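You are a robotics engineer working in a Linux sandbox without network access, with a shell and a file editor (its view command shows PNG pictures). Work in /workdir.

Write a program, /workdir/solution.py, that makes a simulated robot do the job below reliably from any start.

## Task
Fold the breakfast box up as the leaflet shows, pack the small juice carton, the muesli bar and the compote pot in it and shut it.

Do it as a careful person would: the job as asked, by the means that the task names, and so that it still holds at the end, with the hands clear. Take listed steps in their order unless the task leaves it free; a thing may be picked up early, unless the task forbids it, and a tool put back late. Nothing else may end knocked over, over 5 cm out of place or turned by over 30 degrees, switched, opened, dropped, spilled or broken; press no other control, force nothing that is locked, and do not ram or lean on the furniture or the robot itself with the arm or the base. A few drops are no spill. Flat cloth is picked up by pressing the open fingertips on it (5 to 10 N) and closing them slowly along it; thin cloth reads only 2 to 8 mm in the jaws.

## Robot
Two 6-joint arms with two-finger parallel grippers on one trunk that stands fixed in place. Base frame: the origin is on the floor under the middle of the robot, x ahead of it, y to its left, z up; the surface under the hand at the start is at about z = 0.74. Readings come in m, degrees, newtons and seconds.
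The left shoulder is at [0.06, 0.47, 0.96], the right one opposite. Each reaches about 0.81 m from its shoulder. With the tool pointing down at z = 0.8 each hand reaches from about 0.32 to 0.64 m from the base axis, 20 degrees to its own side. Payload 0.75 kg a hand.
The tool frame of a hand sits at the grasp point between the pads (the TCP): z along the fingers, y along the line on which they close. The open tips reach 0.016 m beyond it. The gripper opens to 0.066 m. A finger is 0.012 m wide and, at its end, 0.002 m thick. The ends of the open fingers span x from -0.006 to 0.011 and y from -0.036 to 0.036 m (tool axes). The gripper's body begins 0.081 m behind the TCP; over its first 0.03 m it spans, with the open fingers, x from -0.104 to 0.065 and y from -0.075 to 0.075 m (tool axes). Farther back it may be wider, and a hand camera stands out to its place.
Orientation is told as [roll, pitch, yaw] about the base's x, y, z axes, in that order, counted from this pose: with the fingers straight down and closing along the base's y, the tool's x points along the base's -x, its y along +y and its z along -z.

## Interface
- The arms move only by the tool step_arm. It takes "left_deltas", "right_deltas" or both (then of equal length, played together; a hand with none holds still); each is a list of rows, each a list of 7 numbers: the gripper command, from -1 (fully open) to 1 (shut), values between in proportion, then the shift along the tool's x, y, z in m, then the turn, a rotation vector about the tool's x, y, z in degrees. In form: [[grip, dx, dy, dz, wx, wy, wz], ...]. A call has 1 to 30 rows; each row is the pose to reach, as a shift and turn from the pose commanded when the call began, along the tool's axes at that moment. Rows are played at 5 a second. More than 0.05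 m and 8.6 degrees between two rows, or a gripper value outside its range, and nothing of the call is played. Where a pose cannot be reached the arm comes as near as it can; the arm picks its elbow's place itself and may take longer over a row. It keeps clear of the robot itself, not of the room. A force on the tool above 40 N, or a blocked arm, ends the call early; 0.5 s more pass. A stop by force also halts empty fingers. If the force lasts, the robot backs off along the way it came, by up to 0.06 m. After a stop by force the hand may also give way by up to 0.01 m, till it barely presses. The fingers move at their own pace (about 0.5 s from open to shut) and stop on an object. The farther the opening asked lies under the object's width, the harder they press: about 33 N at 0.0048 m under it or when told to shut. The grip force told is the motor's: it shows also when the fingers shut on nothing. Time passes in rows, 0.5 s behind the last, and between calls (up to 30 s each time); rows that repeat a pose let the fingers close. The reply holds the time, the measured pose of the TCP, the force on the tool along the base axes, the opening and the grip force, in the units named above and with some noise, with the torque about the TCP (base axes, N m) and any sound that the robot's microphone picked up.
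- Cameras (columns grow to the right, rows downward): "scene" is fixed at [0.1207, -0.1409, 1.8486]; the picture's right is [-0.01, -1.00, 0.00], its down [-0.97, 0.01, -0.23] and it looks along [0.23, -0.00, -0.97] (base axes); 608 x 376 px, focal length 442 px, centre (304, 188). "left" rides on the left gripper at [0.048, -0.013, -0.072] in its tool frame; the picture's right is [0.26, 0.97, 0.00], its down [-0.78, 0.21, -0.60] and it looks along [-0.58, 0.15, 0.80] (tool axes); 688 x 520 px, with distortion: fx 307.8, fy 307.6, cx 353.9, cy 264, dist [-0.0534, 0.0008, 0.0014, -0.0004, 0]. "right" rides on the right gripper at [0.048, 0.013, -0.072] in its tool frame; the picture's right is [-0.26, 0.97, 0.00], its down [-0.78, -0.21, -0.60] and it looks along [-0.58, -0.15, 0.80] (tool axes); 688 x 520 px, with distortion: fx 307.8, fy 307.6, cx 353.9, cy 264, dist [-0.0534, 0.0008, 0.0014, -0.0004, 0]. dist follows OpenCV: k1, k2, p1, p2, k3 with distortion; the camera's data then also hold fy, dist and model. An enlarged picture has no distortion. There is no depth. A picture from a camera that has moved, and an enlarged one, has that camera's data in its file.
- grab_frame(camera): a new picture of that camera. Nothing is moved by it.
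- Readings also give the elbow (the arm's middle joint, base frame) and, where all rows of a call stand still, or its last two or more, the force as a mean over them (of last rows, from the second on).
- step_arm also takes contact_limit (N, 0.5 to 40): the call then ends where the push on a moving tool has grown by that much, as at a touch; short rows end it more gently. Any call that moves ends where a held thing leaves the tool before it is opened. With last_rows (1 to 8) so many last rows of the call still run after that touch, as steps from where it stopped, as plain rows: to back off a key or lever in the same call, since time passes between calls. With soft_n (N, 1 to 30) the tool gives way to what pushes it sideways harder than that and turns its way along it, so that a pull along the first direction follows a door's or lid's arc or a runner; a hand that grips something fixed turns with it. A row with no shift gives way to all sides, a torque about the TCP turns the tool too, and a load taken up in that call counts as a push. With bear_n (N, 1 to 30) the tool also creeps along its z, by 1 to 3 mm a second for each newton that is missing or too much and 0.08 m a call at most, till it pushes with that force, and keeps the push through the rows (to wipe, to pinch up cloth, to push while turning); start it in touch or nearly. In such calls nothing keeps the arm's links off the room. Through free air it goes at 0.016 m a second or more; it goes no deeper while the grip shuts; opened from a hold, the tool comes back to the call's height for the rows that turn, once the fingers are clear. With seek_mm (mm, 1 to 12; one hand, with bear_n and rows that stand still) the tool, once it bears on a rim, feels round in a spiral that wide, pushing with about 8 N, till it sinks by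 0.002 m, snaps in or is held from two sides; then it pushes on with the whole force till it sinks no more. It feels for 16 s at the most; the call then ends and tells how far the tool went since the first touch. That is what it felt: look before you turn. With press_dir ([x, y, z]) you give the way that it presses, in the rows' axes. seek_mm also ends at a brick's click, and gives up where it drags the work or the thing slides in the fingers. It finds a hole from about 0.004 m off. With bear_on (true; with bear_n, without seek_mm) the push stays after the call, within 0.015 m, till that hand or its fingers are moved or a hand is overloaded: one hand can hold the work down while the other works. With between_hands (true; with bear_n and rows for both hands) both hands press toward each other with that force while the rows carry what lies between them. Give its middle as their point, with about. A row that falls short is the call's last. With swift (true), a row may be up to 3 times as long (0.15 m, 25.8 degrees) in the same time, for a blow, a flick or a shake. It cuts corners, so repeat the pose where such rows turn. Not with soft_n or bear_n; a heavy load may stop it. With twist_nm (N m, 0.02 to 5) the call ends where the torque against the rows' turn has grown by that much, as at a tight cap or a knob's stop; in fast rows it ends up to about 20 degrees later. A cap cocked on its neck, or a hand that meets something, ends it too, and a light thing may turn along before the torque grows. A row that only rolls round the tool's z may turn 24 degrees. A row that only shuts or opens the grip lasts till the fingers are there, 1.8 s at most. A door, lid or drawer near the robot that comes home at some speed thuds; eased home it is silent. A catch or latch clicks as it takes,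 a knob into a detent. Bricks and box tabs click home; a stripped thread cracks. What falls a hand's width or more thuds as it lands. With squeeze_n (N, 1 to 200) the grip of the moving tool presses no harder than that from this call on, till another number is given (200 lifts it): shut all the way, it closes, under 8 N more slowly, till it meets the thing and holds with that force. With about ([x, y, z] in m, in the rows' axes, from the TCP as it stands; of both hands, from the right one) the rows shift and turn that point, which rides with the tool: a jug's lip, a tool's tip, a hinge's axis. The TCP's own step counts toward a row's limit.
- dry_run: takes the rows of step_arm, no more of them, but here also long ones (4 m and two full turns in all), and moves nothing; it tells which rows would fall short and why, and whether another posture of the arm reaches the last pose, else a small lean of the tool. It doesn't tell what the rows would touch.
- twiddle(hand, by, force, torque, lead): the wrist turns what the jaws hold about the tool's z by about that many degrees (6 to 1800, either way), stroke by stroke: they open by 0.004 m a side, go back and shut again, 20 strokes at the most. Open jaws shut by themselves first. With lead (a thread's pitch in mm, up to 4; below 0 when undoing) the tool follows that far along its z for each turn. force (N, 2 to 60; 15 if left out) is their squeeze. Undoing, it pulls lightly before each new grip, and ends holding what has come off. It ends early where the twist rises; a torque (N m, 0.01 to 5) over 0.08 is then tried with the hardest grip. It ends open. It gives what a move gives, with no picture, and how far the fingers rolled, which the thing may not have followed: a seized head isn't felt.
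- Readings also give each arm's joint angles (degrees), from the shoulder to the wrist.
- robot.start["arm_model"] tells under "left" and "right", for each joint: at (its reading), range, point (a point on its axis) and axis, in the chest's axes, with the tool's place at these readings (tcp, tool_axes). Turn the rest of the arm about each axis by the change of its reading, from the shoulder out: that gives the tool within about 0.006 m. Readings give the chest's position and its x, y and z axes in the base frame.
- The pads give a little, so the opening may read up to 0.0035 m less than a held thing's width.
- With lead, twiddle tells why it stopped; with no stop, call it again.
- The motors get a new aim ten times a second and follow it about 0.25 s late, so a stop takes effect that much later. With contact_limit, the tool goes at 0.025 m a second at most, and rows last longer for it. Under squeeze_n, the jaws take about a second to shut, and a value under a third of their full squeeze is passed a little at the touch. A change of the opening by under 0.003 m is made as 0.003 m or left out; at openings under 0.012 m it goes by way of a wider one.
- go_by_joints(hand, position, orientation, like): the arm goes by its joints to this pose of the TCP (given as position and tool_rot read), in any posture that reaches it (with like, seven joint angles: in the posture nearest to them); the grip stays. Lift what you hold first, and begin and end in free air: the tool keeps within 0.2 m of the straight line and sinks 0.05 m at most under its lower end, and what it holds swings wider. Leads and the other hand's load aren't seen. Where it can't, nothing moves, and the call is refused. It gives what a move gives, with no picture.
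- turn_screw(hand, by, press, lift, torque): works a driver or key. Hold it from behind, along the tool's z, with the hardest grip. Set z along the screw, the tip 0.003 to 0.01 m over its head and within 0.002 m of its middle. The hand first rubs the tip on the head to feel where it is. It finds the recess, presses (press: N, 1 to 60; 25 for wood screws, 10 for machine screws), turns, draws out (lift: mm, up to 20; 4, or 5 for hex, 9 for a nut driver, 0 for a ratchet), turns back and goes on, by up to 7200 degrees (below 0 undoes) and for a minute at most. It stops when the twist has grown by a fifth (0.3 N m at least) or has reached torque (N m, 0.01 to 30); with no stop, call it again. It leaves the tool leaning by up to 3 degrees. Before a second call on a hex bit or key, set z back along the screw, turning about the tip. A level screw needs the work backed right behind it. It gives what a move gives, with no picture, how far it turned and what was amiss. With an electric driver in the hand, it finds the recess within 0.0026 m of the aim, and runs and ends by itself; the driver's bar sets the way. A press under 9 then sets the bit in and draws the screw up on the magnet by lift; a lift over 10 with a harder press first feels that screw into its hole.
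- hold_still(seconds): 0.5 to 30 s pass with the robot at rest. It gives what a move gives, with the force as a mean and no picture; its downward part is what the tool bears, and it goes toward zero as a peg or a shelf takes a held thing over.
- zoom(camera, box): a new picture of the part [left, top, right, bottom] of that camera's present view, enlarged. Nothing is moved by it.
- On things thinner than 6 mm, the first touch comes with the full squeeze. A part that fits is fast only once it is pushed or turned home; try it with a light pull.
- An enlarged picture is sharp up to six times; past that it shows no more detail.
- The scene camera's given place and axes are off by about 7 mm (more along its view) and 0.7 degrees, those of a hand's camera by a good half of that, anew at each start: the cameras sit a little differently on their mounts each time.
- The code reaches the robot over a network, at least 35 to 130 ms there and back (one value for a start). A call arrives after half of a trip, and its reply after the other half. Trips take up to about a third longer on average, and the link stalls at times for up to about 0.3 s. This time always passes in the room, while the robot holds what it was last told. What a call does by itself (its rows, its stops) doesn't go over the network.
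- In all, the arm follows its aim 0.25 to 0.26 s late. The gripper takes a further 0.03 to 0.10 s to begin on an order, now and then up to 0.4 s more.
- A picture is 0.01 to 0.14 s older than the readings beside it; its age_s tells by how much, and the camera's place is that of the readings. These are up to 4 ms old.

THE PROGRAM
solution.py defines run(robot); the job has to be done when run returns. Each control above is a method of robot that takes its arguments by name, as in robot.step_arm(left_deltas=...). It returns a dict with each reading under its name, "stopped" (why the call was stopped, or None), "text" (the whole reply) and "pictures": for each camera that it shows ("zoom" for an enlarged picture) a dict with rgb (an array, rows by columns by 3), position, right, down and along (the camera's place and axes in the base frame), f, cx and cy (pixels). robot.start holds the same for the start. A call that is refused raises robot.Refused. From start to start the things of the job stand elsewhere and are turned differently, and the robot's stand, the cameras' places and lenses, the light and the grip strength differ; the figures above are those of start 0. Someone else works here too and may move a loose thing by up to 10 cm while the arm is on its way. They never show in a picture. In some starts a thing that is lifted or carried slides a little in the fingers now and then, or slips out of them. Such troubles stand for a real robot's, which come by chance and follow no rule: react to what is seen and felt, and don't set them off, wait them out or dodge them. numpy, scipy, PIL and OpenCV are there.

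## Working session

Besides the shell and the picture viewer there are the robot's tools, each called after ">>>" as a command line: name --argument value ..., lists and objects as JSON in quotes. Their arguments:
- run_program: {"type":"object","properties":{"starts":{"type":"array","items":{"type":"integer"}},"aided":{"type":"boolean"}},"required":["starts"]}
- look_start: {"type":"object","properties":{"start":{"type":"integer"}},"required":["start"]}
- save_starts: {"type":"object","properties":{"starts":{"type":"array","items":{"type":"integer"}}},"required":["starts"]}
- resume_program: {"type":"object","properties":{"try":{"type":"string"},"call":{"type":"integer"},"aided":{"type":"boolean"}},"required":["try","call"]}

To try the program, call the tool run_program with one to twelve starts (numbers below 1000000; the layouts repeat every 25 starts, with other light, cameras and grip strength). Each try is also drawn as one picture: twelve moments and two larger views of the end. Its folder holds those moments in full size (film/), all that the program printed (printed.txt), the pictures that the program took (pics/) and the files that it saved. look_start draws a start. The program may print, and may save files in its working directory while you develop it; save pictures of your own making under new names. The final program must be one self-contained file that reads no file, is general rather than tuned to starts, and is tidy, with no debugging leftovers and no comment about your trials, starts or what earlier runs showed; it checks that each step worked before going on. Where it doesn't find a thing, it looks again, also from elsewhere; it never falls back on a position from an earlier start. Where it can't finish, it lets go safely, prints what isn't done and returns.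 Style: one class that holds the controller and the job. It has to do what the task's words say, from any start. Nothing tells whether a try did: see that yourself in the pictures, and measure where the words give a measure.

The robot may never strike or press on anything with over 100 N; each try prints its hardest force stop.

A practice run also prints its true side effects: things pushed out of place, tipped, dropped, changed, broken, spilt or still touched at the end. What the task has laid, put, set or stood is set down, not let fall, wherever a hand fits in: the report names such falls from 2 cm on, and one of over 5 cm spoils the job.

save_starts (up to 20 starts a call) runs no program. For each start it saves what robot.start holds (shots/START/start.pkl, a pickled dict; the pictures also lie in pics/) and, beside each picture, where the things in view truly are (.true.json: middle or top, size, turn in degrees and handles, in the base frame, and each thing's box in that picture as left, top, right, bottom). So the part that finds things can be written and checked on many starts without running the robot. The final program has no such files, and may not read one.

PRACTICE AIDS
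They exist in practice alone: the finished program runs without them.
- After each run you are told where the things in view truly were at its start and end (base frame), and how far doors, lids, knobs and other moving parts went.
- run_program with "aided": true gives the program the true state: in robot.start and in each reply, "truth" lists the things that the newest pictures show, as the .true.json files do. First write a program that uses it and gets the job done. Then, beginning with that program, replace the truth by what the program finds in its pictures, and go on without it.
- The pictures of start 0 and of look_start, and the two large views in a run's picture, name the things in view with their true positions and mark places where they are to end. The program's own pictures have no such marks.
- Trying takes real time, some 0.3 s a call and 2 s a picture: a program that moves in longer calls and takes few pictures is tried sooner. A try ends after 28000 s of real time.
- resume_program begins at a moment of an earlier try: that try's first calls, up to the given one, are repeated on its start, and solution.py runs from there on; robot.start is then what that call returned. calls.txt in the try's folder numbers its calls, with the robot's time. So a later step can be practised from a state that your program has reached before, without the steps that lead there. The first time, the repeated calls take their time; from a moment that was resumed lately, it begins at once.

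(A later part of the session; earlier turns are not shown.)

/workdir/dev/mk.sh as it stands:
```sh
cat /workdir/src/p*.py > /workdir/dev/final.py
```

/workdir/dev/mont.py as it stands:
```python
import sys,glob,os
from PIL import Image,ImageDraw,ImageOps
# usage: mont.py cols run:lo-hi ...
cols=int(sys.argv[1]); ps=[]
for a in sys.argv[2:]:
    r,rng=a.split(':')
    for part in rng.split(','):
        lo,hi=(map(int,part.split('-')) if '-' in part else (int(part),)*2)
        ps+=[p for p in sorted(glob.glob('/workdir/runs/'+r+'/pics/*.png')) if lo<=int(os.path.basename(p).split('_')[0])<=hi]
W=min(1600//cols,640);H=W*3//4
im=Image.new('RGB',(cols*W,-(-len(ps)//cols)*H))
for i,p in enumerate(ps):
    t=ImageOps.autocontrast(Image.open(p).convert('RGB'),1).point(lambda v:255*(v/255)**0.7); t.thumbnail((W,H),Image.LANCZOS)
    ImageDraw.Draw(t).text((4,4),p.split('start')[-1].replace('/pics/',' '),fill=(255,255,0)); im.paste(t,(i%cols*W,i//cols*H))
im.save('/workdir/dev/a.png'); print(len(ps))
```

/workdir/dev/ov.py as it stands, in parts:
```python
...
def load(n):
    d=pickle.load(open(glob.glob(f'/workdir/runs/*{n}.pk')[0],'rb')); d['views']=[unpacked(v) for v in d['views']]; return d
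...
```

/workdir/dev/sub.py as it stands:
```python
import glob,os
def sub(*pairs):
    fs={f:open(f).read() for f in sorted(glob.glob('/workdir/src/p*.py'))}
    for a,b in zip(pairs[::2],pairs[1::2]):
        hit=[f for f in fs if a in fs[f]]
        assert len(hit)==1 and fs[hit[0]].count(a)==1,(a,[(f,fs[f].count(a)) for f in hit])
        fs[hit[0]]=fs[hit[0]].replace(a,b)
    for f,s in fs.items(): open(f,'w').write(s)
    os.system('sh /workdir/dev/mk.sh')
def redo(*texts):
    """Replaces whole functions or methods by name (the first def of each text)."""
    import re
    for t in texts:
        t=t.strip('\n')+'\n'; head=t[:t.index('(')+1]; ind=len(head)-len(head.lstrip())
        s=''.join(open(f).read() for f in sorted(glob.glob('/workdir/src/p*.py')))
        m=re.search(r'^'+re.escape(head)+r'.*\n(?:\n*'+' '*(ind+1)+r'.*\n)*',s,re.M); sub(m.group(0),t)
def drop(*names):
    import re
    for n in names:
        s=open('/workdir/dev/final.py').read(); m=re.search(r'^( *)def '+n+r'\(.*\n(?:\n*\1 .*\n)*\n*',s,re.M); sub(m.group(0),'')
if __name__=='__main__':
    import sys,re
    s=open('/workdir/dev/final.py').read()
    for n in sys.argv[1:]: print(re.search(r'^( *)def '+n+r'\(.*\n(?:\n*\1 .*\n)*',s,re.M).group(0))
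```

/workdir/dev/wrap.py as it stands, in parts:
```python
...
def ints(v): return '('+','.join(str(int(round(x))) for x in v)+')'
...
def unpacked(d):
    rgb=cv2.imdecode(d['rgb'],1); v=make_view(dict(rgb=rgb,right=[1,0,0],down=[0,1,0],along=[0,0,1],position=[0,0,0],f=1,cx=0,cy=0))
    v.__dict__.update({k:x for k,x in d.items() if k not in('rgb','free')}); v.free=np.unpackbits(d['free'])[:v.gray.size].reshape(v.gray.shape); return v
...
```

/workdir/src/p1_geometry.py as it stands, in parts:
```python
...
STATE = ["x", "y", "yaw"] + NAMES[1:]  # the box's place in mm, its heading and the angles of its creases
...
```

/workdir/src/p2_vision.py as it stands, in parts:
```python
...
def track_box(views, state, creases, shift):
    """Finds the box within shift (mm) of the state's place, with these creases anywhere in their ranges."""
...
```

View /workdir/dev/ends0.png

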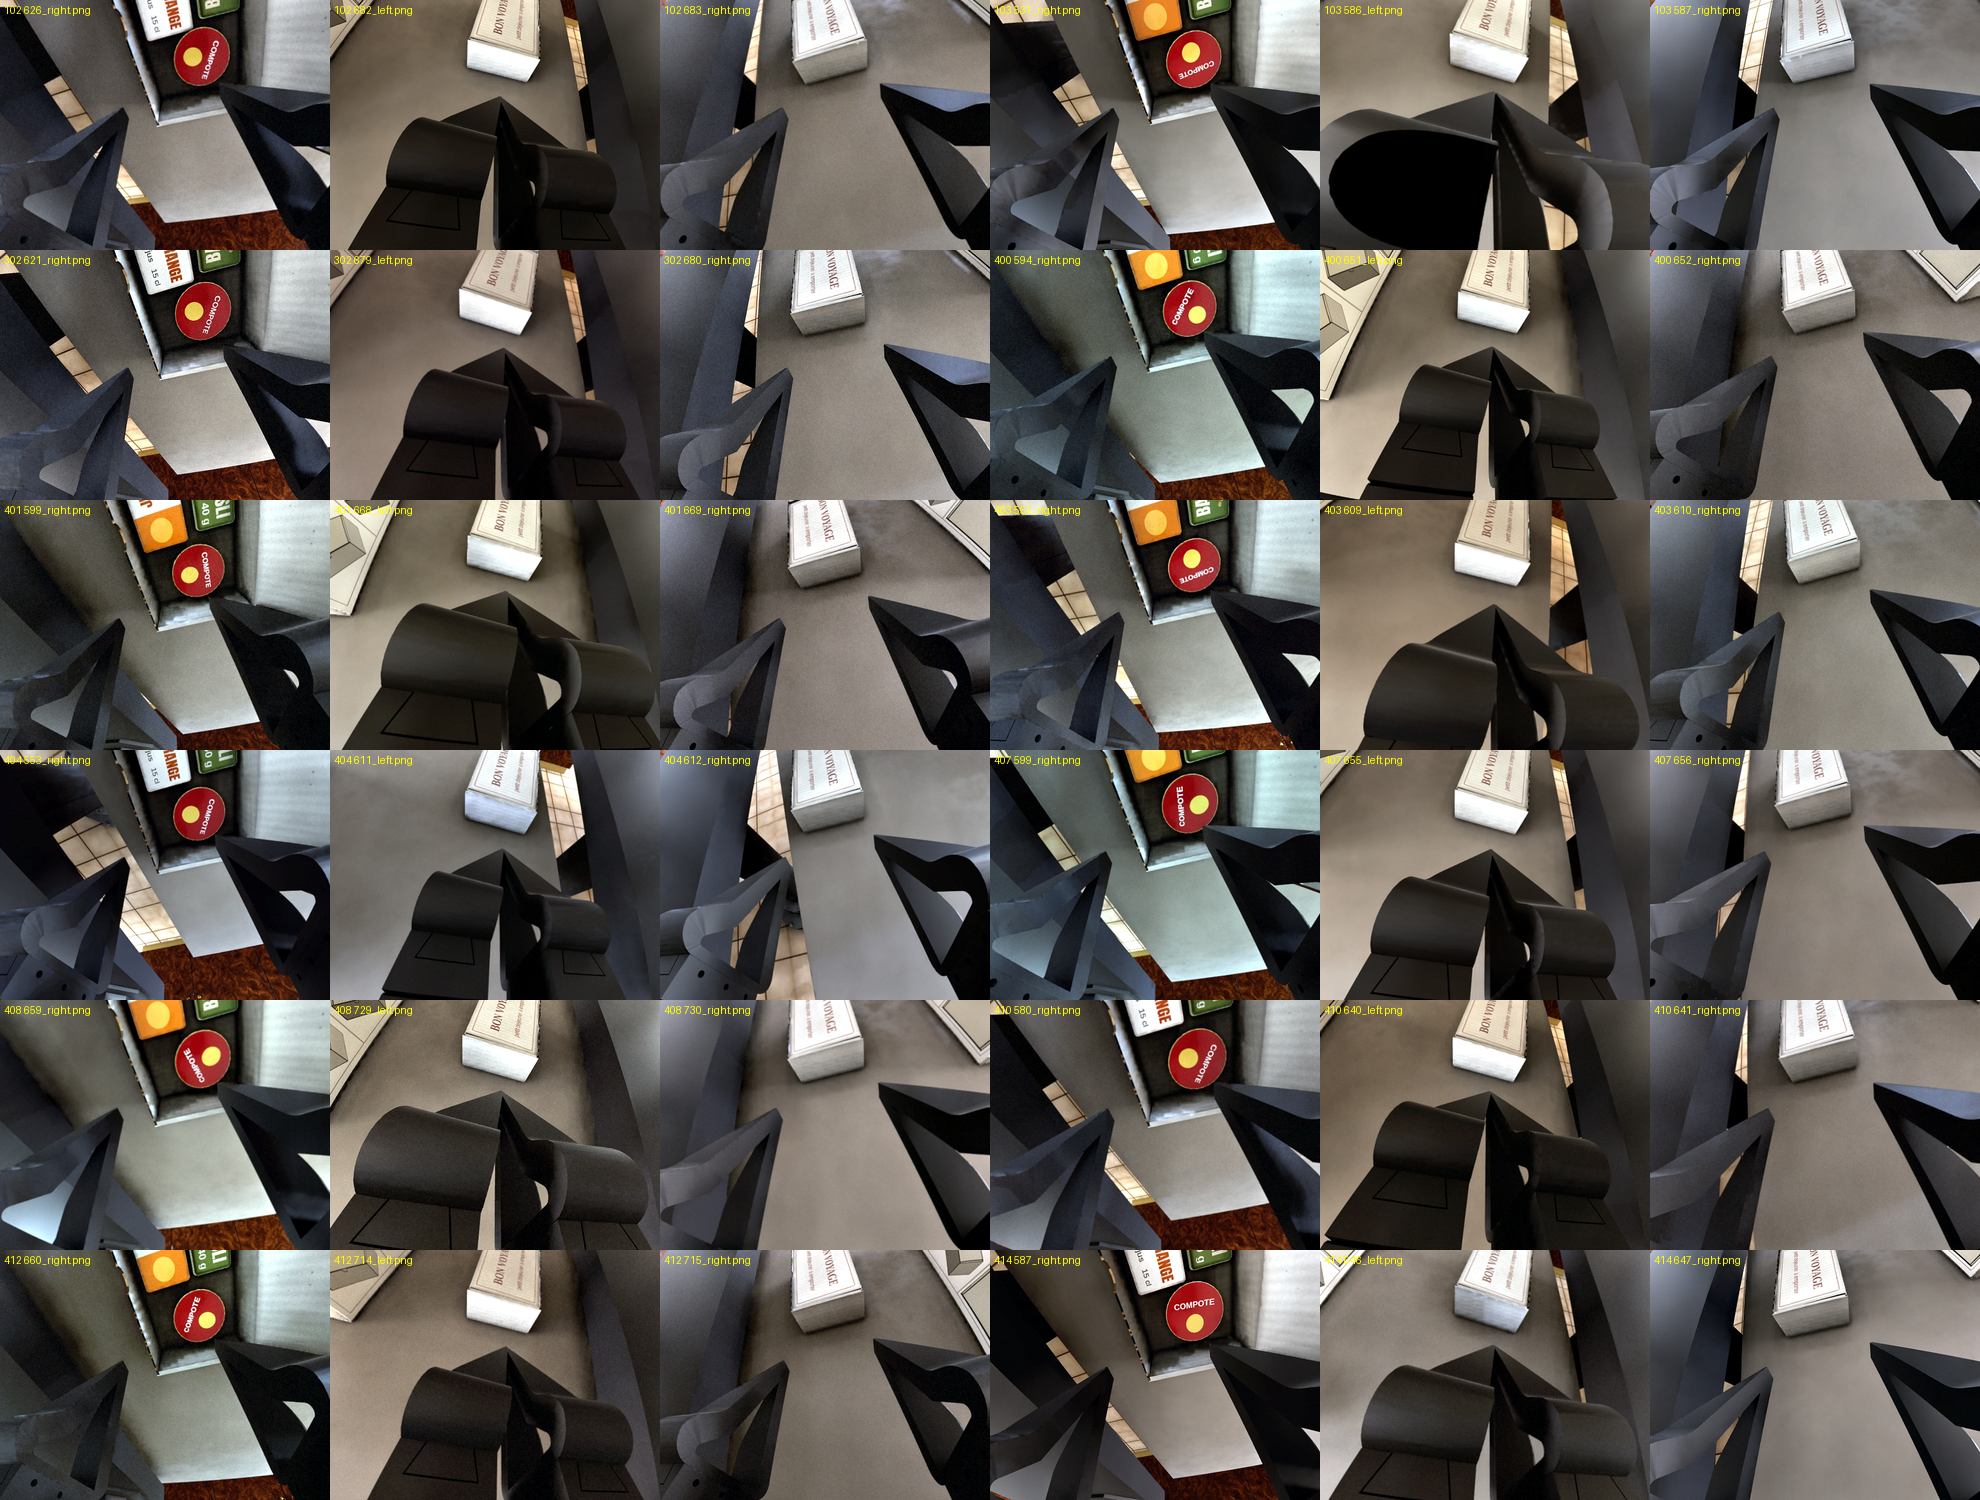

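```bash
cd /workdir && for s in 204 205 206 210 211 212; do echo == $s; grep -E "Rridge(8|9)[0-9]|click" runs/082_start$s/log.txt | grep -v '^O\|^END' | tail -5 | cut -c1-170; done; python dev/sub.py fold_side | head -90
```

```text
== 204
. 320 iron_ridge:3 R(67,-19,70)e(-2,1,2)F(4,-4,12)w39/0 Rbe103 Router90 Rridge95 Rinner14
. 322 iron_ridge:3 R(67,-19,70)e(-1,1,4)F(10,-10,20)w39/0 Rfe104 Rridge98 Rinner10
. 323 iron_ridge:6 R(105,-19,76)e(-2,1,0)F(-6,7,-6)w10/0 Rfe92 Rbe92 Router52 Rridge80 Rinner14
! 327 heard: click, click
. 327 lock_side:7 R(102,-15,14)e(-2,-3,-2)F(-1,-1,14)w6/11 Rridge90 Rinner90
== 205
. 434 iron_ridge:3 R(67,-18,69)e(0,2,3)F(3,-2,14)w39/0 Rbe105 Router90 Rridge93 Rinner17
. 435 iron_ridge:3 R(66,-18,69)e(0,2,5)F(8,-8,18)w38/0 Rfe98 Rbe106 Rridge95 Rinner13
! 440 heard: click, click
. 440 lock_side:7 R(101,-13,19)e(-3,-1,3)F(7,-4,21)w6/16 Rridge88 Rinner92
. 505 pin:5 R(88,-33,59)e(0,-1,-1)F(0,-1,16)w0.0/26 Rridge92
== 206
. 364 iron_ridge:3 R(67,-19,70)e(-2,1,4)F(6,-4,14)w39/0 Rbe107 Router90 Rridge91 Rinner18
. 365 iron_ridge:3 R(67,-19,70)e(-1,1,5)F(10,-6,17)w38/0 Rfe97 Rridge93 Rinner16
! 370 heard: click, click
. 370 lock_side:7 R(100,-13,20)e(-4,-1,4)F(1,-1,22)w6/16 Rridge89 Rinner92
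. 424 pin:5 R(88,-33,61)e(0,-1,1)F(2,-2,18)w0.0/22 Rridge91 Rinner90
== 210
. 394 pin:5 R(88,-33,60)e(0,-1,0)F(2,-2,15)w0.0/25 Rridge93 Rinner87
. 459 pack:7 R(436,100,98)e(0,-1,-2)F(1,0,-9)w45/9 Rridge90 Rinner90
. 460 pack:8 R(250,-32,104)e(0,-2,-1)F(-5,10,-6)w45/9 Rridge94 Rinner87
. 538 tuck_in:11 R(2,-15,163)e(0,-4,1)F(13,-12,-2)w63/0 Rridge90
. 539 tuck_in:12 R(1,-34,110)e(1,1,0)F(-16,11,-2)w63/0 lid51 Rridge94
== 211
! 364 heard: click, click
. 420 iron_ridge:6 R(105,-20,80)e(-2,0,4)F(-6,7,-7)w10/0 Rfe90 Router55 Rridge82 Rinner4
! 424 heard: click, click
. 424 lock_side:7 R(100,-13,24)e(-3,-1,8)F(3,-3,22)w6/15 Rridge89 Rinner91
. 477 pin:5 R(90,-33,57)e(2,-1,-3)F(2,-4,14)w0.0/22 Rridge92 Rinner88
== 212
! 367 heard: click, click
. 367 lock_side:7 R(102,-13,17)e(-2,-1,1)F(3,-2,20)w6/15 Rridge89 Rinner91
. 421 pin:5 R(88,-35,58)e(0,-3,-2)F(5,-6,15)w0.0/25 Rridge96
. 519 pack:7 R(442,99,98)e(0,-1,-1)F(1,0,-7)w55/8 Rridge90 Rinner90
. 520 pack:8 R(250,-29,105)e(0,1,1)F(-5,8,-4)w55/9 Rridge96 Rinner84
    def fold_side(self, hand):
        outer, ridge, inner = (f"{hand} {part}" for part in ("outer", "ridge", "inner"))
        if self.tries:
            self.observe({outer: (0, 100), ridge: (0, 110), inner: (0, 120)})
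        if self.angle(outer) < 85:
            self.clicks = 0
            self.hold_front(OTHER[hand])
            self.raise_flap(hand)
            self.iron_ridge(hand)
            self.roll_side(hand)
            self.lock_side(hand)
        elif self.clicks < 2:
            self.travel(hand, *self.fork(hand, 125, -30, 85, 90, 21, 56))
            self.move_fork(hand, (120, -14, 24, 90, 21, 56), (108, -14, 21, 90, 21, 22), step=12)
            self.lock_side(hand)
        self.box[[STATE.index(crease) for crease in (outer, ridge, inner)]] = 90
        self.stand_by(hand)
        if self.clicks < 2 - self.tries // 2:
            return False
        self.observe({"back": (70, 105)} if self.clicks >= 2 else {"back": (70, 105), outer: (40, 100)})
        return self.angle(outer) >= 85
```

```bash
cd /workdir && for s in 102 407; do ls runs/085_start$s/pics | grep png | sed 's/.png//; s/_left/L/; s/_right/R/; s/_zoom/z/; s/_scene/S/' | tr '\n' ' '; echo; done
```

```text
000L 000R 000S 006S 007z 008z 012R 016R 020R 024R 028R 033L 037L 040z 043L 044z 048L 051L 055L 059L 062L 065L 070R 074R 078R 081R 085R 089R 091R 094z 096L 097R 099L 100R 101S 103S 104z 105z 108R 112R 115R 119R 122R 127L 129z 130L 131R 135R 138R 156L 160L 187R 190R 207z 208L 209R 222z 223L 224R 236z 237L 238R 255z 256L 257R 270z 271L 272R 284z 285L 286R 306z 307L 308R 321z 322L 323R 330z 331L 332R 339z 340L 341R 347z 348L 349R 357z 358L 359R 382z 383L 384R 390z 391L 392R 399z 400L 401R 407z 408L 409R 416z 417L 418R 440z 441L 442R 447z 448L 449R 457z 458L 459R 477z 478L 479R 481z 482L 483R 485S 486L 487R 495z 496L 497R 504z 505L 506R 537z 538L 539R 542L 545L 553z 554L 555R 559L 566L 571R 574R 583z 584L 585R 589R 595R 601R 604R 615z 616L 617R 626R 641z 642L 643R 645z 646L 647R 655z 656L 657R 664z 665L 666R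 681z 682L 683R 
000L 000R 000S 006S 007z 008z 012R 016R 020R 024R 028R 031z 034L 036z 039L 043L 047L 050L 054L 056L 061R 065R 069R 072R 076R 080R 082R 085z 087L 088R 090L 091R 092S 094S 095z 096z 099R 102z 103L 104R 108R 111R 132R 135R 156L 160L 176z 177L 178R 193z 194L 195R 207z 208L 209R 226z 227L 228R 241z 242L 243R 255z 256L 257R 280z 281L 282R 295z 296L 297R 304z 305L 306R 313z 314L 315R 322z 323L 324R 331z 332L 333R 356z 357L 358R 363z 364L 365R 372z 373L 374R 381z 382L 383R 389z 390L 391R 415z 416L 417R 422z 423L 424R 431z 432L 433R 452z 453L 454R 456z 457L 458R 460S 461L 462R 470z 471L 472R 479z 480L 481R 511z 512L 513R 516L 519L 528z 529L 530R 534L 541L 546R 549R 557z 558L 559R 563R 570R 575R 578R 587z 588L 589R 599R 614z 615L 616R 618z 619L 620R 629z 630L 631R 637z 638L 639R 654z 655L 656R 
```

```bash
cd /workdir && python dev/mont.py 6 085_start102:457-506 085_start407:431-481; python dev/sub.py bend_flaps place_box track_box | head -190
```

```text
36
    def bend_flaps(self):
        creases = {"lid": (-60, 20), "tuck": TUCK_RANGE, "left wing": (0, 112), "right wing": (0, 112)}
        if self.tries:
            self.stand_by(*HANDS, high=True)
            self.observe(creases)
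        self.hold_lid()
        for _ in range(2):
            if self.angle("tuck") < 50:
                self.bend_tuck()
        self.bend_wings()
        self.stand_by(*HANDS, high=True)
        self.observe(creases, shift=30)
        return self.angle("tuck") > 45 - 5 * self.tries and min(self.angle("left wing"), self.angle("right wing")) > 86

    def place_box(self, place=None):
        """Takes the open box by its front wall to the work place, or to this one, unless it is there."""
        hand, leeway, place = "right", [8, 12, 3.5], self.work_place() if place is None else place
        if np.all(np.abs(self.box[:3] - place) < leeway):
            return True
        self.travel(hand, *self.at(hand, 25, -58.5, 85, self.tool(hand, 0, 62), 22))
        self.move(hand, self.at(hand, 5, -58.5, 44), step=15)
        self.grip(hand, 0)
        self.check_pinch(hand)
        self.box[:3] = place
        self.move(hand, self.at(hand, 5, -58.5, 44, self.tool(hand, 0, 62)), step=8)
        self.let_go(hand, 20)
        self.stand_by(hand)
        self.observe(shift=30)
        return np.all(np.abs(self.box[:3] - place) < leeway)

def track_box(views, state, creases, shift):
    """Finds the box within shift (mm) of the state's place, with these creases anywhere in their ranges."""
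    for reach in (shift, 12):
        state = search_box(views, state, ~carried_by(*creases), reach, min(0.6 * reach, 40))
    guesses = [(0, state)]
    names = [name for name in NAMES if name in creases]
    for k, name in enumerate(names):
        panels = carried_by(name) & ~carried_by(*names[k + 1:])
        guesses = sorted(((before + score, better) for before, guess in guesses
                          for score, better in search_crease(views, guess, name, *creases[name], panels)),
                         key=lambda guess: -guess[0])[:9]
    leeway = np.array([4, 4, 4] + [6 if name in creases else 0.3 if name.startswith(HANDS) else 2
                                   for name in NAMES[1:]])
    return max((refine_box(views, guess, leeway) for _, guess in guesses), key=lambda fit: fit.merit)
```

View /workdir/dev/a.png

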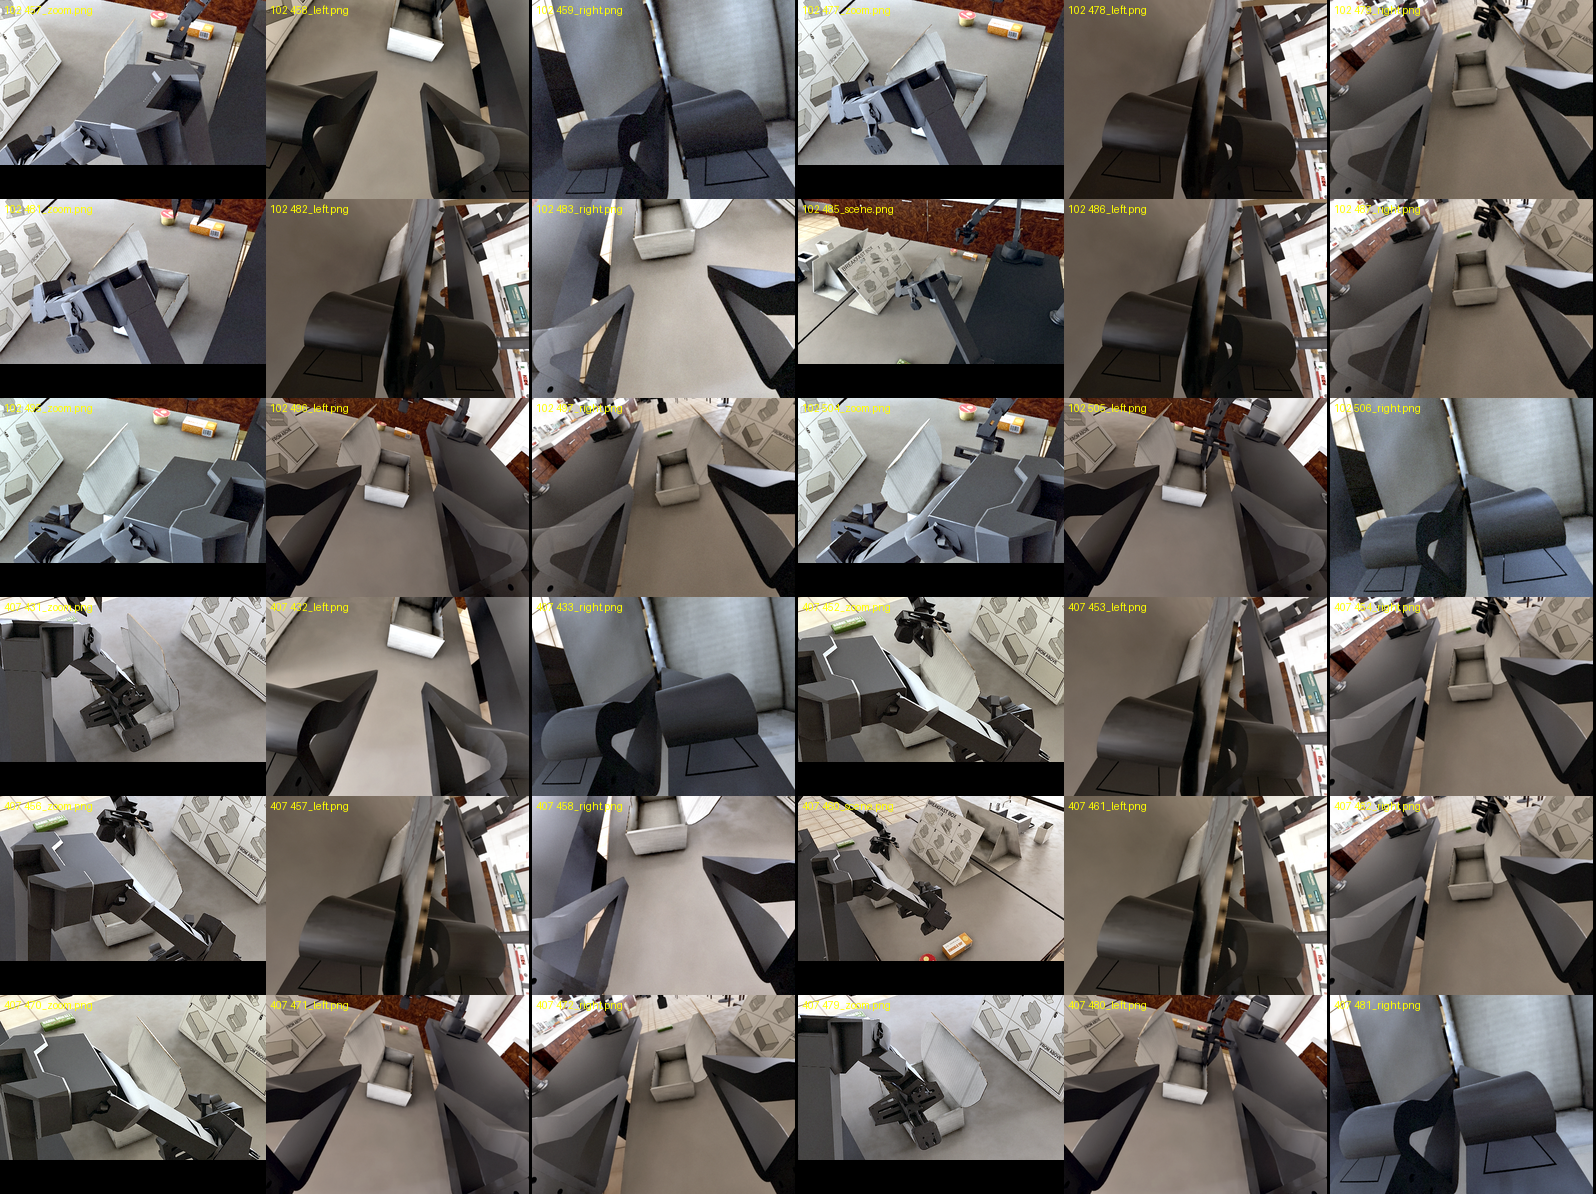

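```bash
cd /workdir/dev && python sub.py hold_lid bend_tuck refine_box; cat > lidobs.py <<'EOF'
import glob,pickle
from wrap import *
from multiprocessing import Pool
cv2.setNumThreads(1)
def one(p):
    d=pickle.load(open(p,'rb'))
    if not d['step'].startswith('bend_flaps') or 'tuck' not in d['args'][0] or 'left wing' in d['args'][0] or d['truth'] is None: return
    V=[unpacked(v) for v in d['views']]; out=p.split('start')[1]+f" sh{d['args'][1]} "
    for W in (V,[v for v in V if v.camera!='left']):
        r=track_box(W,d['state'],*d['args']); e=r.state-d['truth']-d['offset']; k=[0,1,2,*map(STATE.index,d['args'][0])]
        out+=f" | {r.share:.2f} u{max(r.unsure[k]):.1f} {ints(e[k])}"
    return out
with Pool(8) as P:
    print('\n'.join(r for r in P.map(one,sorted(glob.glob('/workdir/runs/0[78][902]*/obs*.pk'))) if r))
EOF
python lidobs.py
```

```text
    def hold_lid(self):
        """The left hand pinches the lid and bends it back, out of the way of the packing."""
        hand = "left"
        self.hold_front("right")
        lid = self.angle("back") + self.angle("lid") - 90
        self.travel(hand, *self.by_lid(hand, lid, 175, 80, 25, 50))
        self.move(hand, self.by_lid(hand, lid, 72, 45, 25, 50), step=15)
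        self.grip(hand, 0)
        self.check_pinch(hand)
        self.holds[hand] = "lid"
        for stages in (np.linspace(lid, -68, 5), (-60, -45, LID_BACK)):
            self.move(hand, *[self.by_lid(hand, angle, 72, 45, 0, 0) for angle in stages], step=12)
            self.wait(2)
        self.box[STATE.index("lid")] = LID_BACK
        self.let_go("right")
        self.stand_by("right")

    def bend_tuck(self):
        """Bends the tuck flap so that it still springs outward; that is what keeps the lid shut."""
        hand = "right"

        def on_tuck(angle):
            tip, axes, gap = self.by_lid(hand, LID_BACK, 28, 114.6 + 42 * cos(angle), 42 * sin(angle), 0, 45,
                                         np.interp(angle, [0, 50], [0.7, 0]))
            return self.within_reach(hand, tip, axes, easily=False), axes, gap

        sweep = [on_tuck(angle) for angle in np.linspace(self.angle("tuck") - 35, 127 + 7 * self.tries, 10)]
        self.travel(hand, sweep[0][0] + self.vector(hand, 0.1, 0, 0.02), *sweep[0][1:])
        self.move(hand, *sweep, step=12)
        self.move(hand, *map(on_tuck, (80, 60, 40, 20)), step=8)
        self.shift(hand, self.vector(hand, 150, 0, 0))
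        self.box[STATE.index("tuck")] = 60
        self.stand_by(hand, high=True)
        self.observe({"lid": (LID_BACK - 10, LID_BACK + 12), "tuck": TUCK_RANGE}, shift=20)

def refine_box(views, expected, leeway):
    """Fits the whole state to the edges; tells also how unsure each value is and how well the pictures bear it out."""
    state = expected
    for reach in (7, 4, 2.5):
        states = np.vstack([state, state + 0.01 * np.eye(len(state))])
        frames = panel_frames(states)
        slopes, offsets = [np.zeros((0, len(state)))], [np.zeros(0)]
        for view in views:
            at, along, _ = shown_edges(view, states, frames)
            if along.size:
                normal = unit(along[:, ::-1] * [1, -1])
                offset, found = nearest_edges(view, at[0], normal, reach)
                slopes.append((((at[1:] - at[0]) * normal).sum(2).T / 0.01)[found])
                offsets.append(offset[found])
        change, information = robust_step(np.vstack(slopes), np.concatenate(offsets), reach, leeway ** -2.0,
                                          expected - state, 1.5)
        state = state + change
    shown, found = np.sum([edge_tally(view, state) for view in views], 0)
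    return SimpleNamespace(state=state, share=found / (shown + 10), merit=found - 0.3 * shown,
                           unsure=np.sqrt(np.diag(np.linalg.inv(information + np.diag(leeway ** -2.0)))))
Still running in the background as job /tmp/bash_jobs.1000/675dfdbee09b (pid 14201).
```

```bash
nproc; ps aux --sort=-%cpu | head -12 | cut -c1-150; cat /tmp/bash_jobs.1000/675dfdbee09b/stderr | tail
```

```text
2
USER       PID %CPU %MEM    VSZ   RSS TTY      STAT START   TIME COMMAND
root         1  0.5  0.3  67216 14908 ?        S<Ll Jan03   5:51 /process_api --firecracker-init --addr 0.0.0.0:2024 --max-ws-buffer-size 32768 --bloc
root     14229  0.3  0.0      0     0 ?        I    14:05   0:01 [kdamond.0]
```

```bash
kill -- -$(cat /tmp/bash_jobs.1000/675dfdbee09b/pid); cd /workdir/dev && sed -i 's/Pool(8)/Pool(2)/' lidobs.py && timeout 500 python lidobs.py
```

```text
104/obs038.pk sh20  | 0.48 u1.4 (-1,1,1,-3,74) | 0.48 u2.4 (-2,1,1,0,3)
104/obs042.pk sh20  | 0.44 u1.5 (0,2,0,-4,75) | 0.48 u1.4 (-1,2,0,-2,74)
104/obs046.pk sh20  | 0.45 u1.7 (-1,2,1,3,-3) | 0.49 u1.7 (-1,2,0,-1,70)
104/obs047.pk sh20  | 0.47 u1.2 (-1,2,1,4,-4) | 0.50 u1.7 (-1,2,1,0,-1)
106/obs034.pk sh20  | 0.49 u1.5 (1,0,0,0,2) | 0.51 u2.0 (1,0,0,0,2)
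106/obs035.pk sh20  | 0.39 u0.9 (2,0,0,-1,1) | 0.38 u1.1 (3,0,0,-3,1)
110/obs031.pk sh20  | 0.45 u0.9 (2,1,0,0,-1) | 0.44 u1.2 (2,1,0,-1,1)
110/obs032.pk sh20  | 0.41 u0.6 (2,2,0,-2,1) | 0.45 u0.8 (1,2,0,-2,2)
113/obs031.pk sh20  | 0.49 u1.1 (1,1,1,0,2) | 0.49 u1.6 (1,1,1,-1,2)
113/obs032.pk sh20  | 0.41 u0.7 (1,1,1,-1,1) | 0.42 u1.0 (0,1,1,1,-4)
115/obs038.pk sh20  | 0.48 u1.2 (0,-2,0,0,0) | 0.49 u2.1 (0,-2,0,-1,1)
115/obs039.pk sh20  | 0.39 u0.8 (2,2,0,-2,8) | 0.41 u0.9 (3,2,0,-3,7)
116/obs031.pk sh20  | 0.46 u0.9 (-1,2,-1,-1,3) | 0.50 u1.4 (-1,2,0,-1,3)
116/obs032.pk sh20  | 0.41 u0.6 (1,2,-1,-3,1) | 0.44 u0.9 (0,3,-1,-3,1)
117/obs038.pk sh20  | 0.50 u1.3 (0,0,1,-2,3) | 0.51 u1.8 (0,-1,1,-1,3)
117/obs039.pk sh20  | 0.41 u0.9 (2,2,1,-2,-1) | 0.44 u1.1 (1,1,0,-3,0)
118/obs031.pk sh20  | 0.48 u1.0 (1,0,0,-1,1) | 0.50 u1.5 (1,0,0,-1,1)
118/obs032.pk sh20  | 0.39 u0.7 (0,1,1,0,-3) | 0.38 u1.1 (1,1,0,-2,-3)
121/obs031.pk sh20  | 0.48 u0.9 (1,0,1,-1,1) | 0.49 u1.4 (0,0,1,-1,1)
121/obs032.pk sh20  | 0.41 u0.6 (1,0,1,-2,3) | 0.43 u0.8 (1,0,1,-2,2)
123/obs040.pk sh20  | 0.48 u1.1 (0,-1,0,-1,4) | 0.51 u1.7 (-1,-1,0,-1,3)
123/obs041.pk sh20  | 0.44 u0.7 (0,0,1,-3,6) | 0.48 u0.9 (1,-1,1,-1,2)
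125/obs041.pk sh20  | 0.50 u1.1 (0,1,1,-1,2) | 0.51 u1.5 (-1,1,1,-1,4)
125/obs042.pk sh20  | 0.41 u0.6 (1,0,0,-3,0) | 0.39 u1.1 (1,0,0,-4,-25)
130/obs041.pk sh20  | 0.47 u1.1 (-1,4,1,1,-3) | 0.47 u2.0 (-1,4,1,1,-1)
130/obs042.pk sh20  | 0.29 u0.7 (2,5,0,-5,-1) | 0.28 u1.2 (2,8,-1,-7,-1)
130/obs043.pk sh120  | 0.26 u0.6 (1,6,0,-6,-1) | 0.25 u1.1 (1,9,0,-6,-5)
130/obs044.pk sh120  | 0.24 u0.8 (-2,5,2,-3,-9) | 0.13 u1.3 (-14,-6,12,-14,5)
130/obs045.pk sh120  | 0.29 u1.1 (2,7,1,-6,0) | 0.33 u1.4 (3,6,0,-5,-1)
204/obs029.pk sh20  | 0.47 u1.0 (1,2,0,-4,4) | 0.48 u1.1 (-1,3,0,-2,3)
205/obs075.pk sh20  | 0.40 u1.6 (-6,5,0,-2,5) | 0.43 u2.0 (-6,6,0,-1,2)
206/obs036.pk sh20  | 0.35 u0.8 (2,2,0,-9,5) | 0.37 u1.1 (1,2,-1,-11,7)
210/obs031.pk sh20  | 0.46 u0.8 (1,1,0,-1,2) | 0.46 u0.8 (1,1,0,-1,3)
211/obs044.pk sh20  | 0.34 u1.6 (2,2,0,-4,3) | 0.34 u2.0 (0,3,0,-5,6)
212/obs041.pk sh20  | 0.40 u0.7 (1,-1,1,0,-1) | 0.41 u1.0 (1,-1,1,-2,1)
213/obs032.pk sh20  | 0.41 u0.6 (-1,0,1,-3,3) | 0.46 u1.0 (-2,0,1,-1,1)
215/obs032.pk sh20  | 0.46 u0.6 (1,-1,0,-2,2) | 0.48 u0.9 (1,-1,0,-2,2)
217/obs044.pk sh20  | 0.34 u0.9 (0,-2,1,-4,2) | 0.24 u1.3 (-5,1,-3,-14,3)
220/obs031.pk sh20  | 0.41 u0.6 (-1,1,0,-3,-1) | 0.43 u0.9 (-1,1,0,-3,-1)
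221/obs031.pk sh20  | 0.47 u0.5 (1,1,0,0,0) | 0.51 u1.0 (1,1,0,-1,1)
222/obs044.pk sh20  | 0.24 u1.0 (-2,5,0,-3,-12) | 0.24 u1.2 (-1,4,0,-1,-11)
222/obs045.pk sh120  | 0.25 u1.0 (-1,6,0,0,-14) | 0.25 u1.2 (-1,6,0,1,-15)
222/obs046.pk sh120  | 0.18 u0.9 (-2,7,0,-10,15) | 0.18 u1.6 (-2,11,0,-2,1)
222/obs047.pk sh120  | 0.23 u1.5 (-2,6,0,-8,4) | 0.21 u1.5 (-2,9,-1,-16,8)
```

>>> run_program --starts '[405,406,409,411,415,416,419,420,421,422,423,424]'

```text
start 405: the program ran to its end; ended at 921 s after 573 calls; force stops 1, the hardest at 40 N; side effects: none; picture: runs/086_start405/film.png
truly, at the start (base frame, m): breakfast box middle [0.3, 0.032, 0.741], turned -90.0 degrees; small juice carton middle [0.351, -0.252, 0.756], turned -28.0 degrees; breakfast box inside top [0.304, 0.032, 0.742], turned -90.0 degrees; muesli bar middle [0.462, 0.355, 0.749], turned -30.0 degrees; compote pot middle [0.572, -0.231, 0.757], turned -72.0 degrees; breakfast box left outer wall middle [0.3, 0.167, 0.741], turned to 0.0 degrees (shut 90.0, open 0.0); breakfast box left back ear middle [0.386, 0.161, 0.741], turned to 0.0 degrees (shut 90.0, open 0.0); breakfast box left wall top middle [0.3, 0.198, 0.741], turned to 0.0 degrees (shut 90.0, open 0.0); breakfast box right wall top middle [0.3, -0.134, 0.741], turned to 0.0 degrees (shut 90.0, open 0.0); breakfast box right inner wall middle [0.3, -0.165, 0.741], turned to 0.0 degrees (shut 90.0, open 0.0); breakfast box right outer wall middle [0.3, -0.103, 0.741], turned to 0.0 degrees (shut 90.0, open 0.0); breakfast box left inner wall middle [0.3, 0.229, 0.741], turned to 0.0 degrees (shut 90.0, open 0.0); breakfast box back wall middle [0.388, 0.032, 0.741], turned to -0.0 degrees (shut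 90.0, open 0.0); breakfast box right back ear middle [0.386, -0.097, 0.741], turned to 0.0 degrees (shut 90.0, open 0.0); breakfast box left front ear middle [0.214, 0.161, 0.741], turned to -0.0 degrees (shut 90.0, open 0.0); breakfast box right front ear middle [0.214, -0.097, 0.741], turned to -0.0 degrees (shut 90.0, open 0.0)
truly, at the end (base frame, m): breakfast box right wall top middle [0.352, -0.13, 0.799], turned to 89.1 degrees (shut 90.0, open 0.0); breakfast box right outer wall middle [0.352, -0.132, 0.77], turned to 89.6 degrees (shut 90.0, open 0.0); breakfast box right inner wall middle [0.352, -0.127, 0.77], turned to 90.8 degrees (shut 90.0, open 0.0); breakfast box right lid wing middle [0.352, -0.124, 0.775], turned to 89.0 degrees (shut 90.0, open 0.0); breakfast box left wall top middle [0.357, 0.078, 0.799], turned to 88.5 degrees (shut 90.0, open 0.0)
truly, parts that move: breakfast box left outer wall turns from 90 (shut) to 0 (open) degrees: 0 at the start, 0 to 90.9 on the way, 89.6 at the end; breakfast box left back ear turns from 90 (shut) to 0 (open) degrees: 0 at the start, -18.1 to 159.8 on the way, 89.5 at the end; breakfast box left wall top turns from 90 (shut) to 0 (open) degrees: 0 at the start, 0 to 100.4 on the way, 88.5 at the end; breakfast box right wall top turns from 90 (shut) to 0 (open) degrees: 0 at the start, 0 to 102.8 on the way, 89.1 at the end; breakfast box right inner wall turns from 90 (shut) to 0 (open) degrees: 0 at the start, 0 to 101.7 on the way, 90.8 at the end; breakfast box right outer wall turns from 90 (shut) to 0 (open) degrees: 0 at the start, 0 to 90.4 on the way, 89.6 at the end; breakfast box left inner wall turns from 90 (shut) to 0 (open) degrees: 0 at the start, 0 to 105.4 on the way, 91.2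 at the end; breakfast box back wall turns from 90 (shut) to 0 (open) degrees: -0 at the start, -0 to 148.6 on the way, 90.7 at the end
Trouble: stopped in row 2 (right hand): the force on the tool passed its limit at 40 N (the readings are from after the stop); the commanded pose is now the measured one
The box is folded, packed and shut.

start 406: the program ran to its end; ended at 1071 s after 615 calls; force stops 0; side effects: none; picture: runs/086_start406/film.png
truly, at the start (base frame, m): breakfast box middle [0.354, -0.154, 0.741], turned -63.0 degrees; small juice carton middle [0.335, -0.385, 0.756], turned 165.0 degrees; breakfast box inside top [0.358, -0.152, 0.742], turned -63.0 degrees; muesli bar middle [0.554, 0.323, 0.749], turned -81.0 degrees; compote pot middle [0.743, -0.316, 0.757], turned 107.0 degrees; breakfast box left back ear middle [0.373, 0.0, 0.741], turned to 0.0 degrees (shut 90.0, open 0.0); breakfast box left inner wall middle [0.266, 0.023, 0.741], turned to 0.0 degrees (shut 90.0, open 0.0); breakfast box left wall top middle [0.28, -0.005, 0.741], turned to 0.0 degrees (shut 90.0, open 0.0); breakfast box left outer wall middle [0.294, -0.033, 0.741], turned to 0.0 degrees (shut 90.0, open 0.0); breakfast box left lid wing middle [0.458, 0.031, 0.741], turned to 0.0 degrees (shut 90.0, open 0.0); breakfast box right front ear middle [0.335, -0.308, 0.741], turned to -0.0 degrees (shut 90.0, open 0.0); breakfast box left front ear middle [0.22, -0.077, 0.741], turned to -0.0 degrees (shut 90.0, open 0.0); breakfast box right inner wall middle [0.442, -0.33, 0.741], turned to 0.0 degrees (shut 90.0, open 0.0); breakfast box right wall top middle [0.429, -0.303, 0.741], turned to 0.0 degrees (shut 90.0, open 0.0);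 breakfast box back wall middle [0.433, -0.115, 0.741], turned to -0.0 degrees (shut 90.0, open 0.0); breakfast box right outer wall middle [0.415, -0.275, 0.741], turned to 0.0 degrees (shut 90.0, open 0.0)
truly, at the end (base frame, m): breakfast box right wall top middle [0.35, -0.131, 0.799], turned to 95.4 degrees (shut 90.0, open 0.0); breakfast box right outer wall middle [0.35, -0.133, 0.77], turned to 89.6 degrees (shut 90.0, open 0.0); breakfast box right inner wall middle [0.35, -0.128, 0.77], turned to 84.5 degrees (shut 90.0, open 0.0); breakfast box left wall top middle [0.338, 0.077, 0.799], turned to 88.3 degrees (shut 90.0, open 0.0)
truly, parts that move: breakfast box left back ear turns from 90 (shut) to 0 (open) degrees: 0 at the start, -16.8 to 161.4 on the way, 89.5 at the end; breakfast box left inner wall turns from 90 (shut) to 0 (open) degrees: 0 at the start, 0 to 105.9 on the way, 91.2 at the end; breakfast box left wall top turns from 90 (shut) to 0 (open) degrees: 0 at the start, 0 to 103.3 on the way, 88.3 at the end; breakfast box left outer wall turns from 90 (shut) to 0 (open) degrees: 0 at the start, 0 to 90.9 on the way, 89.6 at the end; breakfast box left lid wing turns from 90 (shut) to 0 (open) degrees: 0 at the start, 0 to 172 on the way, 90.8 at the end; breakfast box right front ear turns from 90 (shut) to 0 (open) degrees: -0 at the start, -30.1 to 157.7 on the way, 89.5 at the end; breakfast box left front ear turns from 90 (shut) to 0 (open) degrees: -0 at the start, -16.8 to 160.6 on the way, 89.5 at the end; breakfast box right inner wall turns from 90 (shut) to 0 (open) degrees: 0 at the start, 0 to 107.5 on the way, 84.5 at the end
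Trouble: the box does not look as it should
The box is folded, packed and shut.

start 409: the program ran to its end; ended at 653 s after 373 calls; force stops 6, the hardest at 48 N; side effects: none; picture: runs/086_start409/film.png
truly, at the start (base frame, m): breakfast box middle [0.387, -0.212, 0.741], turned -123.0 degrees; small juice carton middle [0.415, -0.454, 0.758], turned 42.0 degrees; breakfast box inside top [0.39, -0.214, 0.742], turned -123.0 degrees; muesli bar middle [0.445, 0.283, 0.749], turned 50.0 degrees; compote pot middle [0.567, -0.319, 0.759], turned -83.0 degrees; breakfast box left front ear middle [0.385, -0.057, 0.741], turned to -0.0 degrees (shut 90.0, open 0.0); breakfast box front wall middle [0.313, -0.164, 0.741], turned to 0.0 degrees (shut 90.0, open 0.0); breakfast box left outer wall middle [0.46, -0.099, 0.741], turned to -0.0 degrees (shut 90.0, open 0.0); breakfast box right back ear middle [0.388, -0.367, 0.741], turned to 0.0 degrees (shut 90.0, open 0.0); breakfast box right wall top middle [0.296, -0.351, 0.741], turned to 0.0 degrees (shut 90.0, open 0.0); breakfast box right inner wall middle [0.279, -0.377, 0.741], turned to 0.0 degrees (shut 90.0, open 0.0); breakfast box left wall top middle [0.477, -0.072, 0.741], turned to 0.0 degrees (shut 90.0, open 0.0); breakfast box right outer wall middle [0.313, -0.325, 0.741], turned to 0.0 degrees (shut 90.0, open 0.0); breakfast box left inner wall middle [0.494, -0.047, 0.741], turned to 0.0 degrees (shut 90.0, open 0.0); breakfast box right lid wing middle [0.469, -0.408, 0.741], turned to -0.0 degrees (shut 90.0, open 0.0); breakfast box right front ear middle [0.244, -0.273, 0.741], turned to -0.0 degrees (shut 90.0, open 0.0)
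truly, at the end (base frame, m): breakfast box middle [0.418, 0.035, 0.741], turned -93.0 degrees; small juice carton middle [0.332, -0.518, 0.756], turned 1.0 degrees; breakfast box inside top [0.422, 0.034, 0.742], turned -93.0 degrees; muesli bar middle [0.33, 0.459, 0.749], turned 1.0 degrees; compote pot middle [0.464, -0.517, 0.757], turned -99.0 degrees; breakfast box left inner wall middle [0.428, 0.232, 0.741], turned to 0.2 degrees (shut 90.0, open 0.0); breakfast box left front ear middle [0.339, 0.168, 0.741], turned to 0.2 degrees (shut 90.0, open 0.0); breakfast box left wall top middle [0.427, 0.201, 0.741], turned to 0.2 degrees (shut 90.0, open 0.0); breakfast box right inner wall middle [0.407, -0.162, 0.742], turned to 0.5 degrees (shut 90.0, open 0.0); breakfast box left outer wall middle [0.425, 0.169, 0.741], turned to 0.0 degrees (shut 90.0, open 0.0); breakfast box left lid wing middle [0.495, 0.15, 0.858], turned to 0.0 degrees (shut 90.0, open 0.0); breakfast box left back ear middle [0.489, 0.16, 0.768], turned to -6.0 degrees (shut 90.0, open 0.0); breakfast box right wall top middle [0.408, -0.131, 0.741], turned to 0.8 degrees (shut 90.0, open 0.0); breakfast box right front ear middle [0.325, -0.089, 0.748], turned to 16.0 degrees (shut 90.0, open 0.0)
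truly, parts that move: breakfast box left front ear turns from 90 (shut) to 0 (open) degrees: -0 at the start, -0 to 0.2 on the way, 0.2 at the end; breakfast box front wall turns from 90 (shut) to 0 (open) degrees: 0 at the start, 0 to 0.5 on the way, 0 at the end; breakfast box left outer wall turns from 90 (shut) to 0 (open) degrees: -0 at the start, -0 to 1 on the way, 0 at the end; breakfast box right back ear turns from 90 (shut) to 0 (open) degrees: 0 at the start, -28.6 to 46.3 on the way, 3.1 at the end; breakfast box right wall top turns from 90 (shut) to 0 (open) degrees: 0 at the start, 0 to 5.9 on the way, 0.8 at the end; breakfast box right inner wall turns from 90 (shut) to 0 (open) degrees: 0 at the start, 0 to 0.5 on the way, 0.5 at the end; breakfast box left wall top turns from 90 (shut) to 0 (open) degrees: 0 at the start, -0.1 to 0.2 on the way, 0.2 at the end; breakfast box right outer wall turns from 90 (shut) to 0 (open) degrees: 0 at the start, 0 to 1.7 on the way, 0.1 at the end
Trouble: stopped in row 4 (right hand): the force on the tool passed its limit at 45 N (the readings are from after the stop); the commanded pose is now the measured one
Trouble: stopped in row 4 (right hand): the force on the tool passed its limit at 46 N (the readings are from after the stop); the commanded pose is now the measured one
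Trouble: stopped in row 3 (right hand): the force on the tool passed its limit at 40 N (the readings are from after the stop); the commanded pose is now the measured one
Trouble: stopped in row 3 (right hand): the force on the tool passed its limit at 40 N (the readings are from after the stop); the commanded pose is now the measured one
Trouble: stopped in row 4 (right hand): the force on the tool passed its limit at 48 N (the readings are from after the stop); the commanded pose is now the measured one
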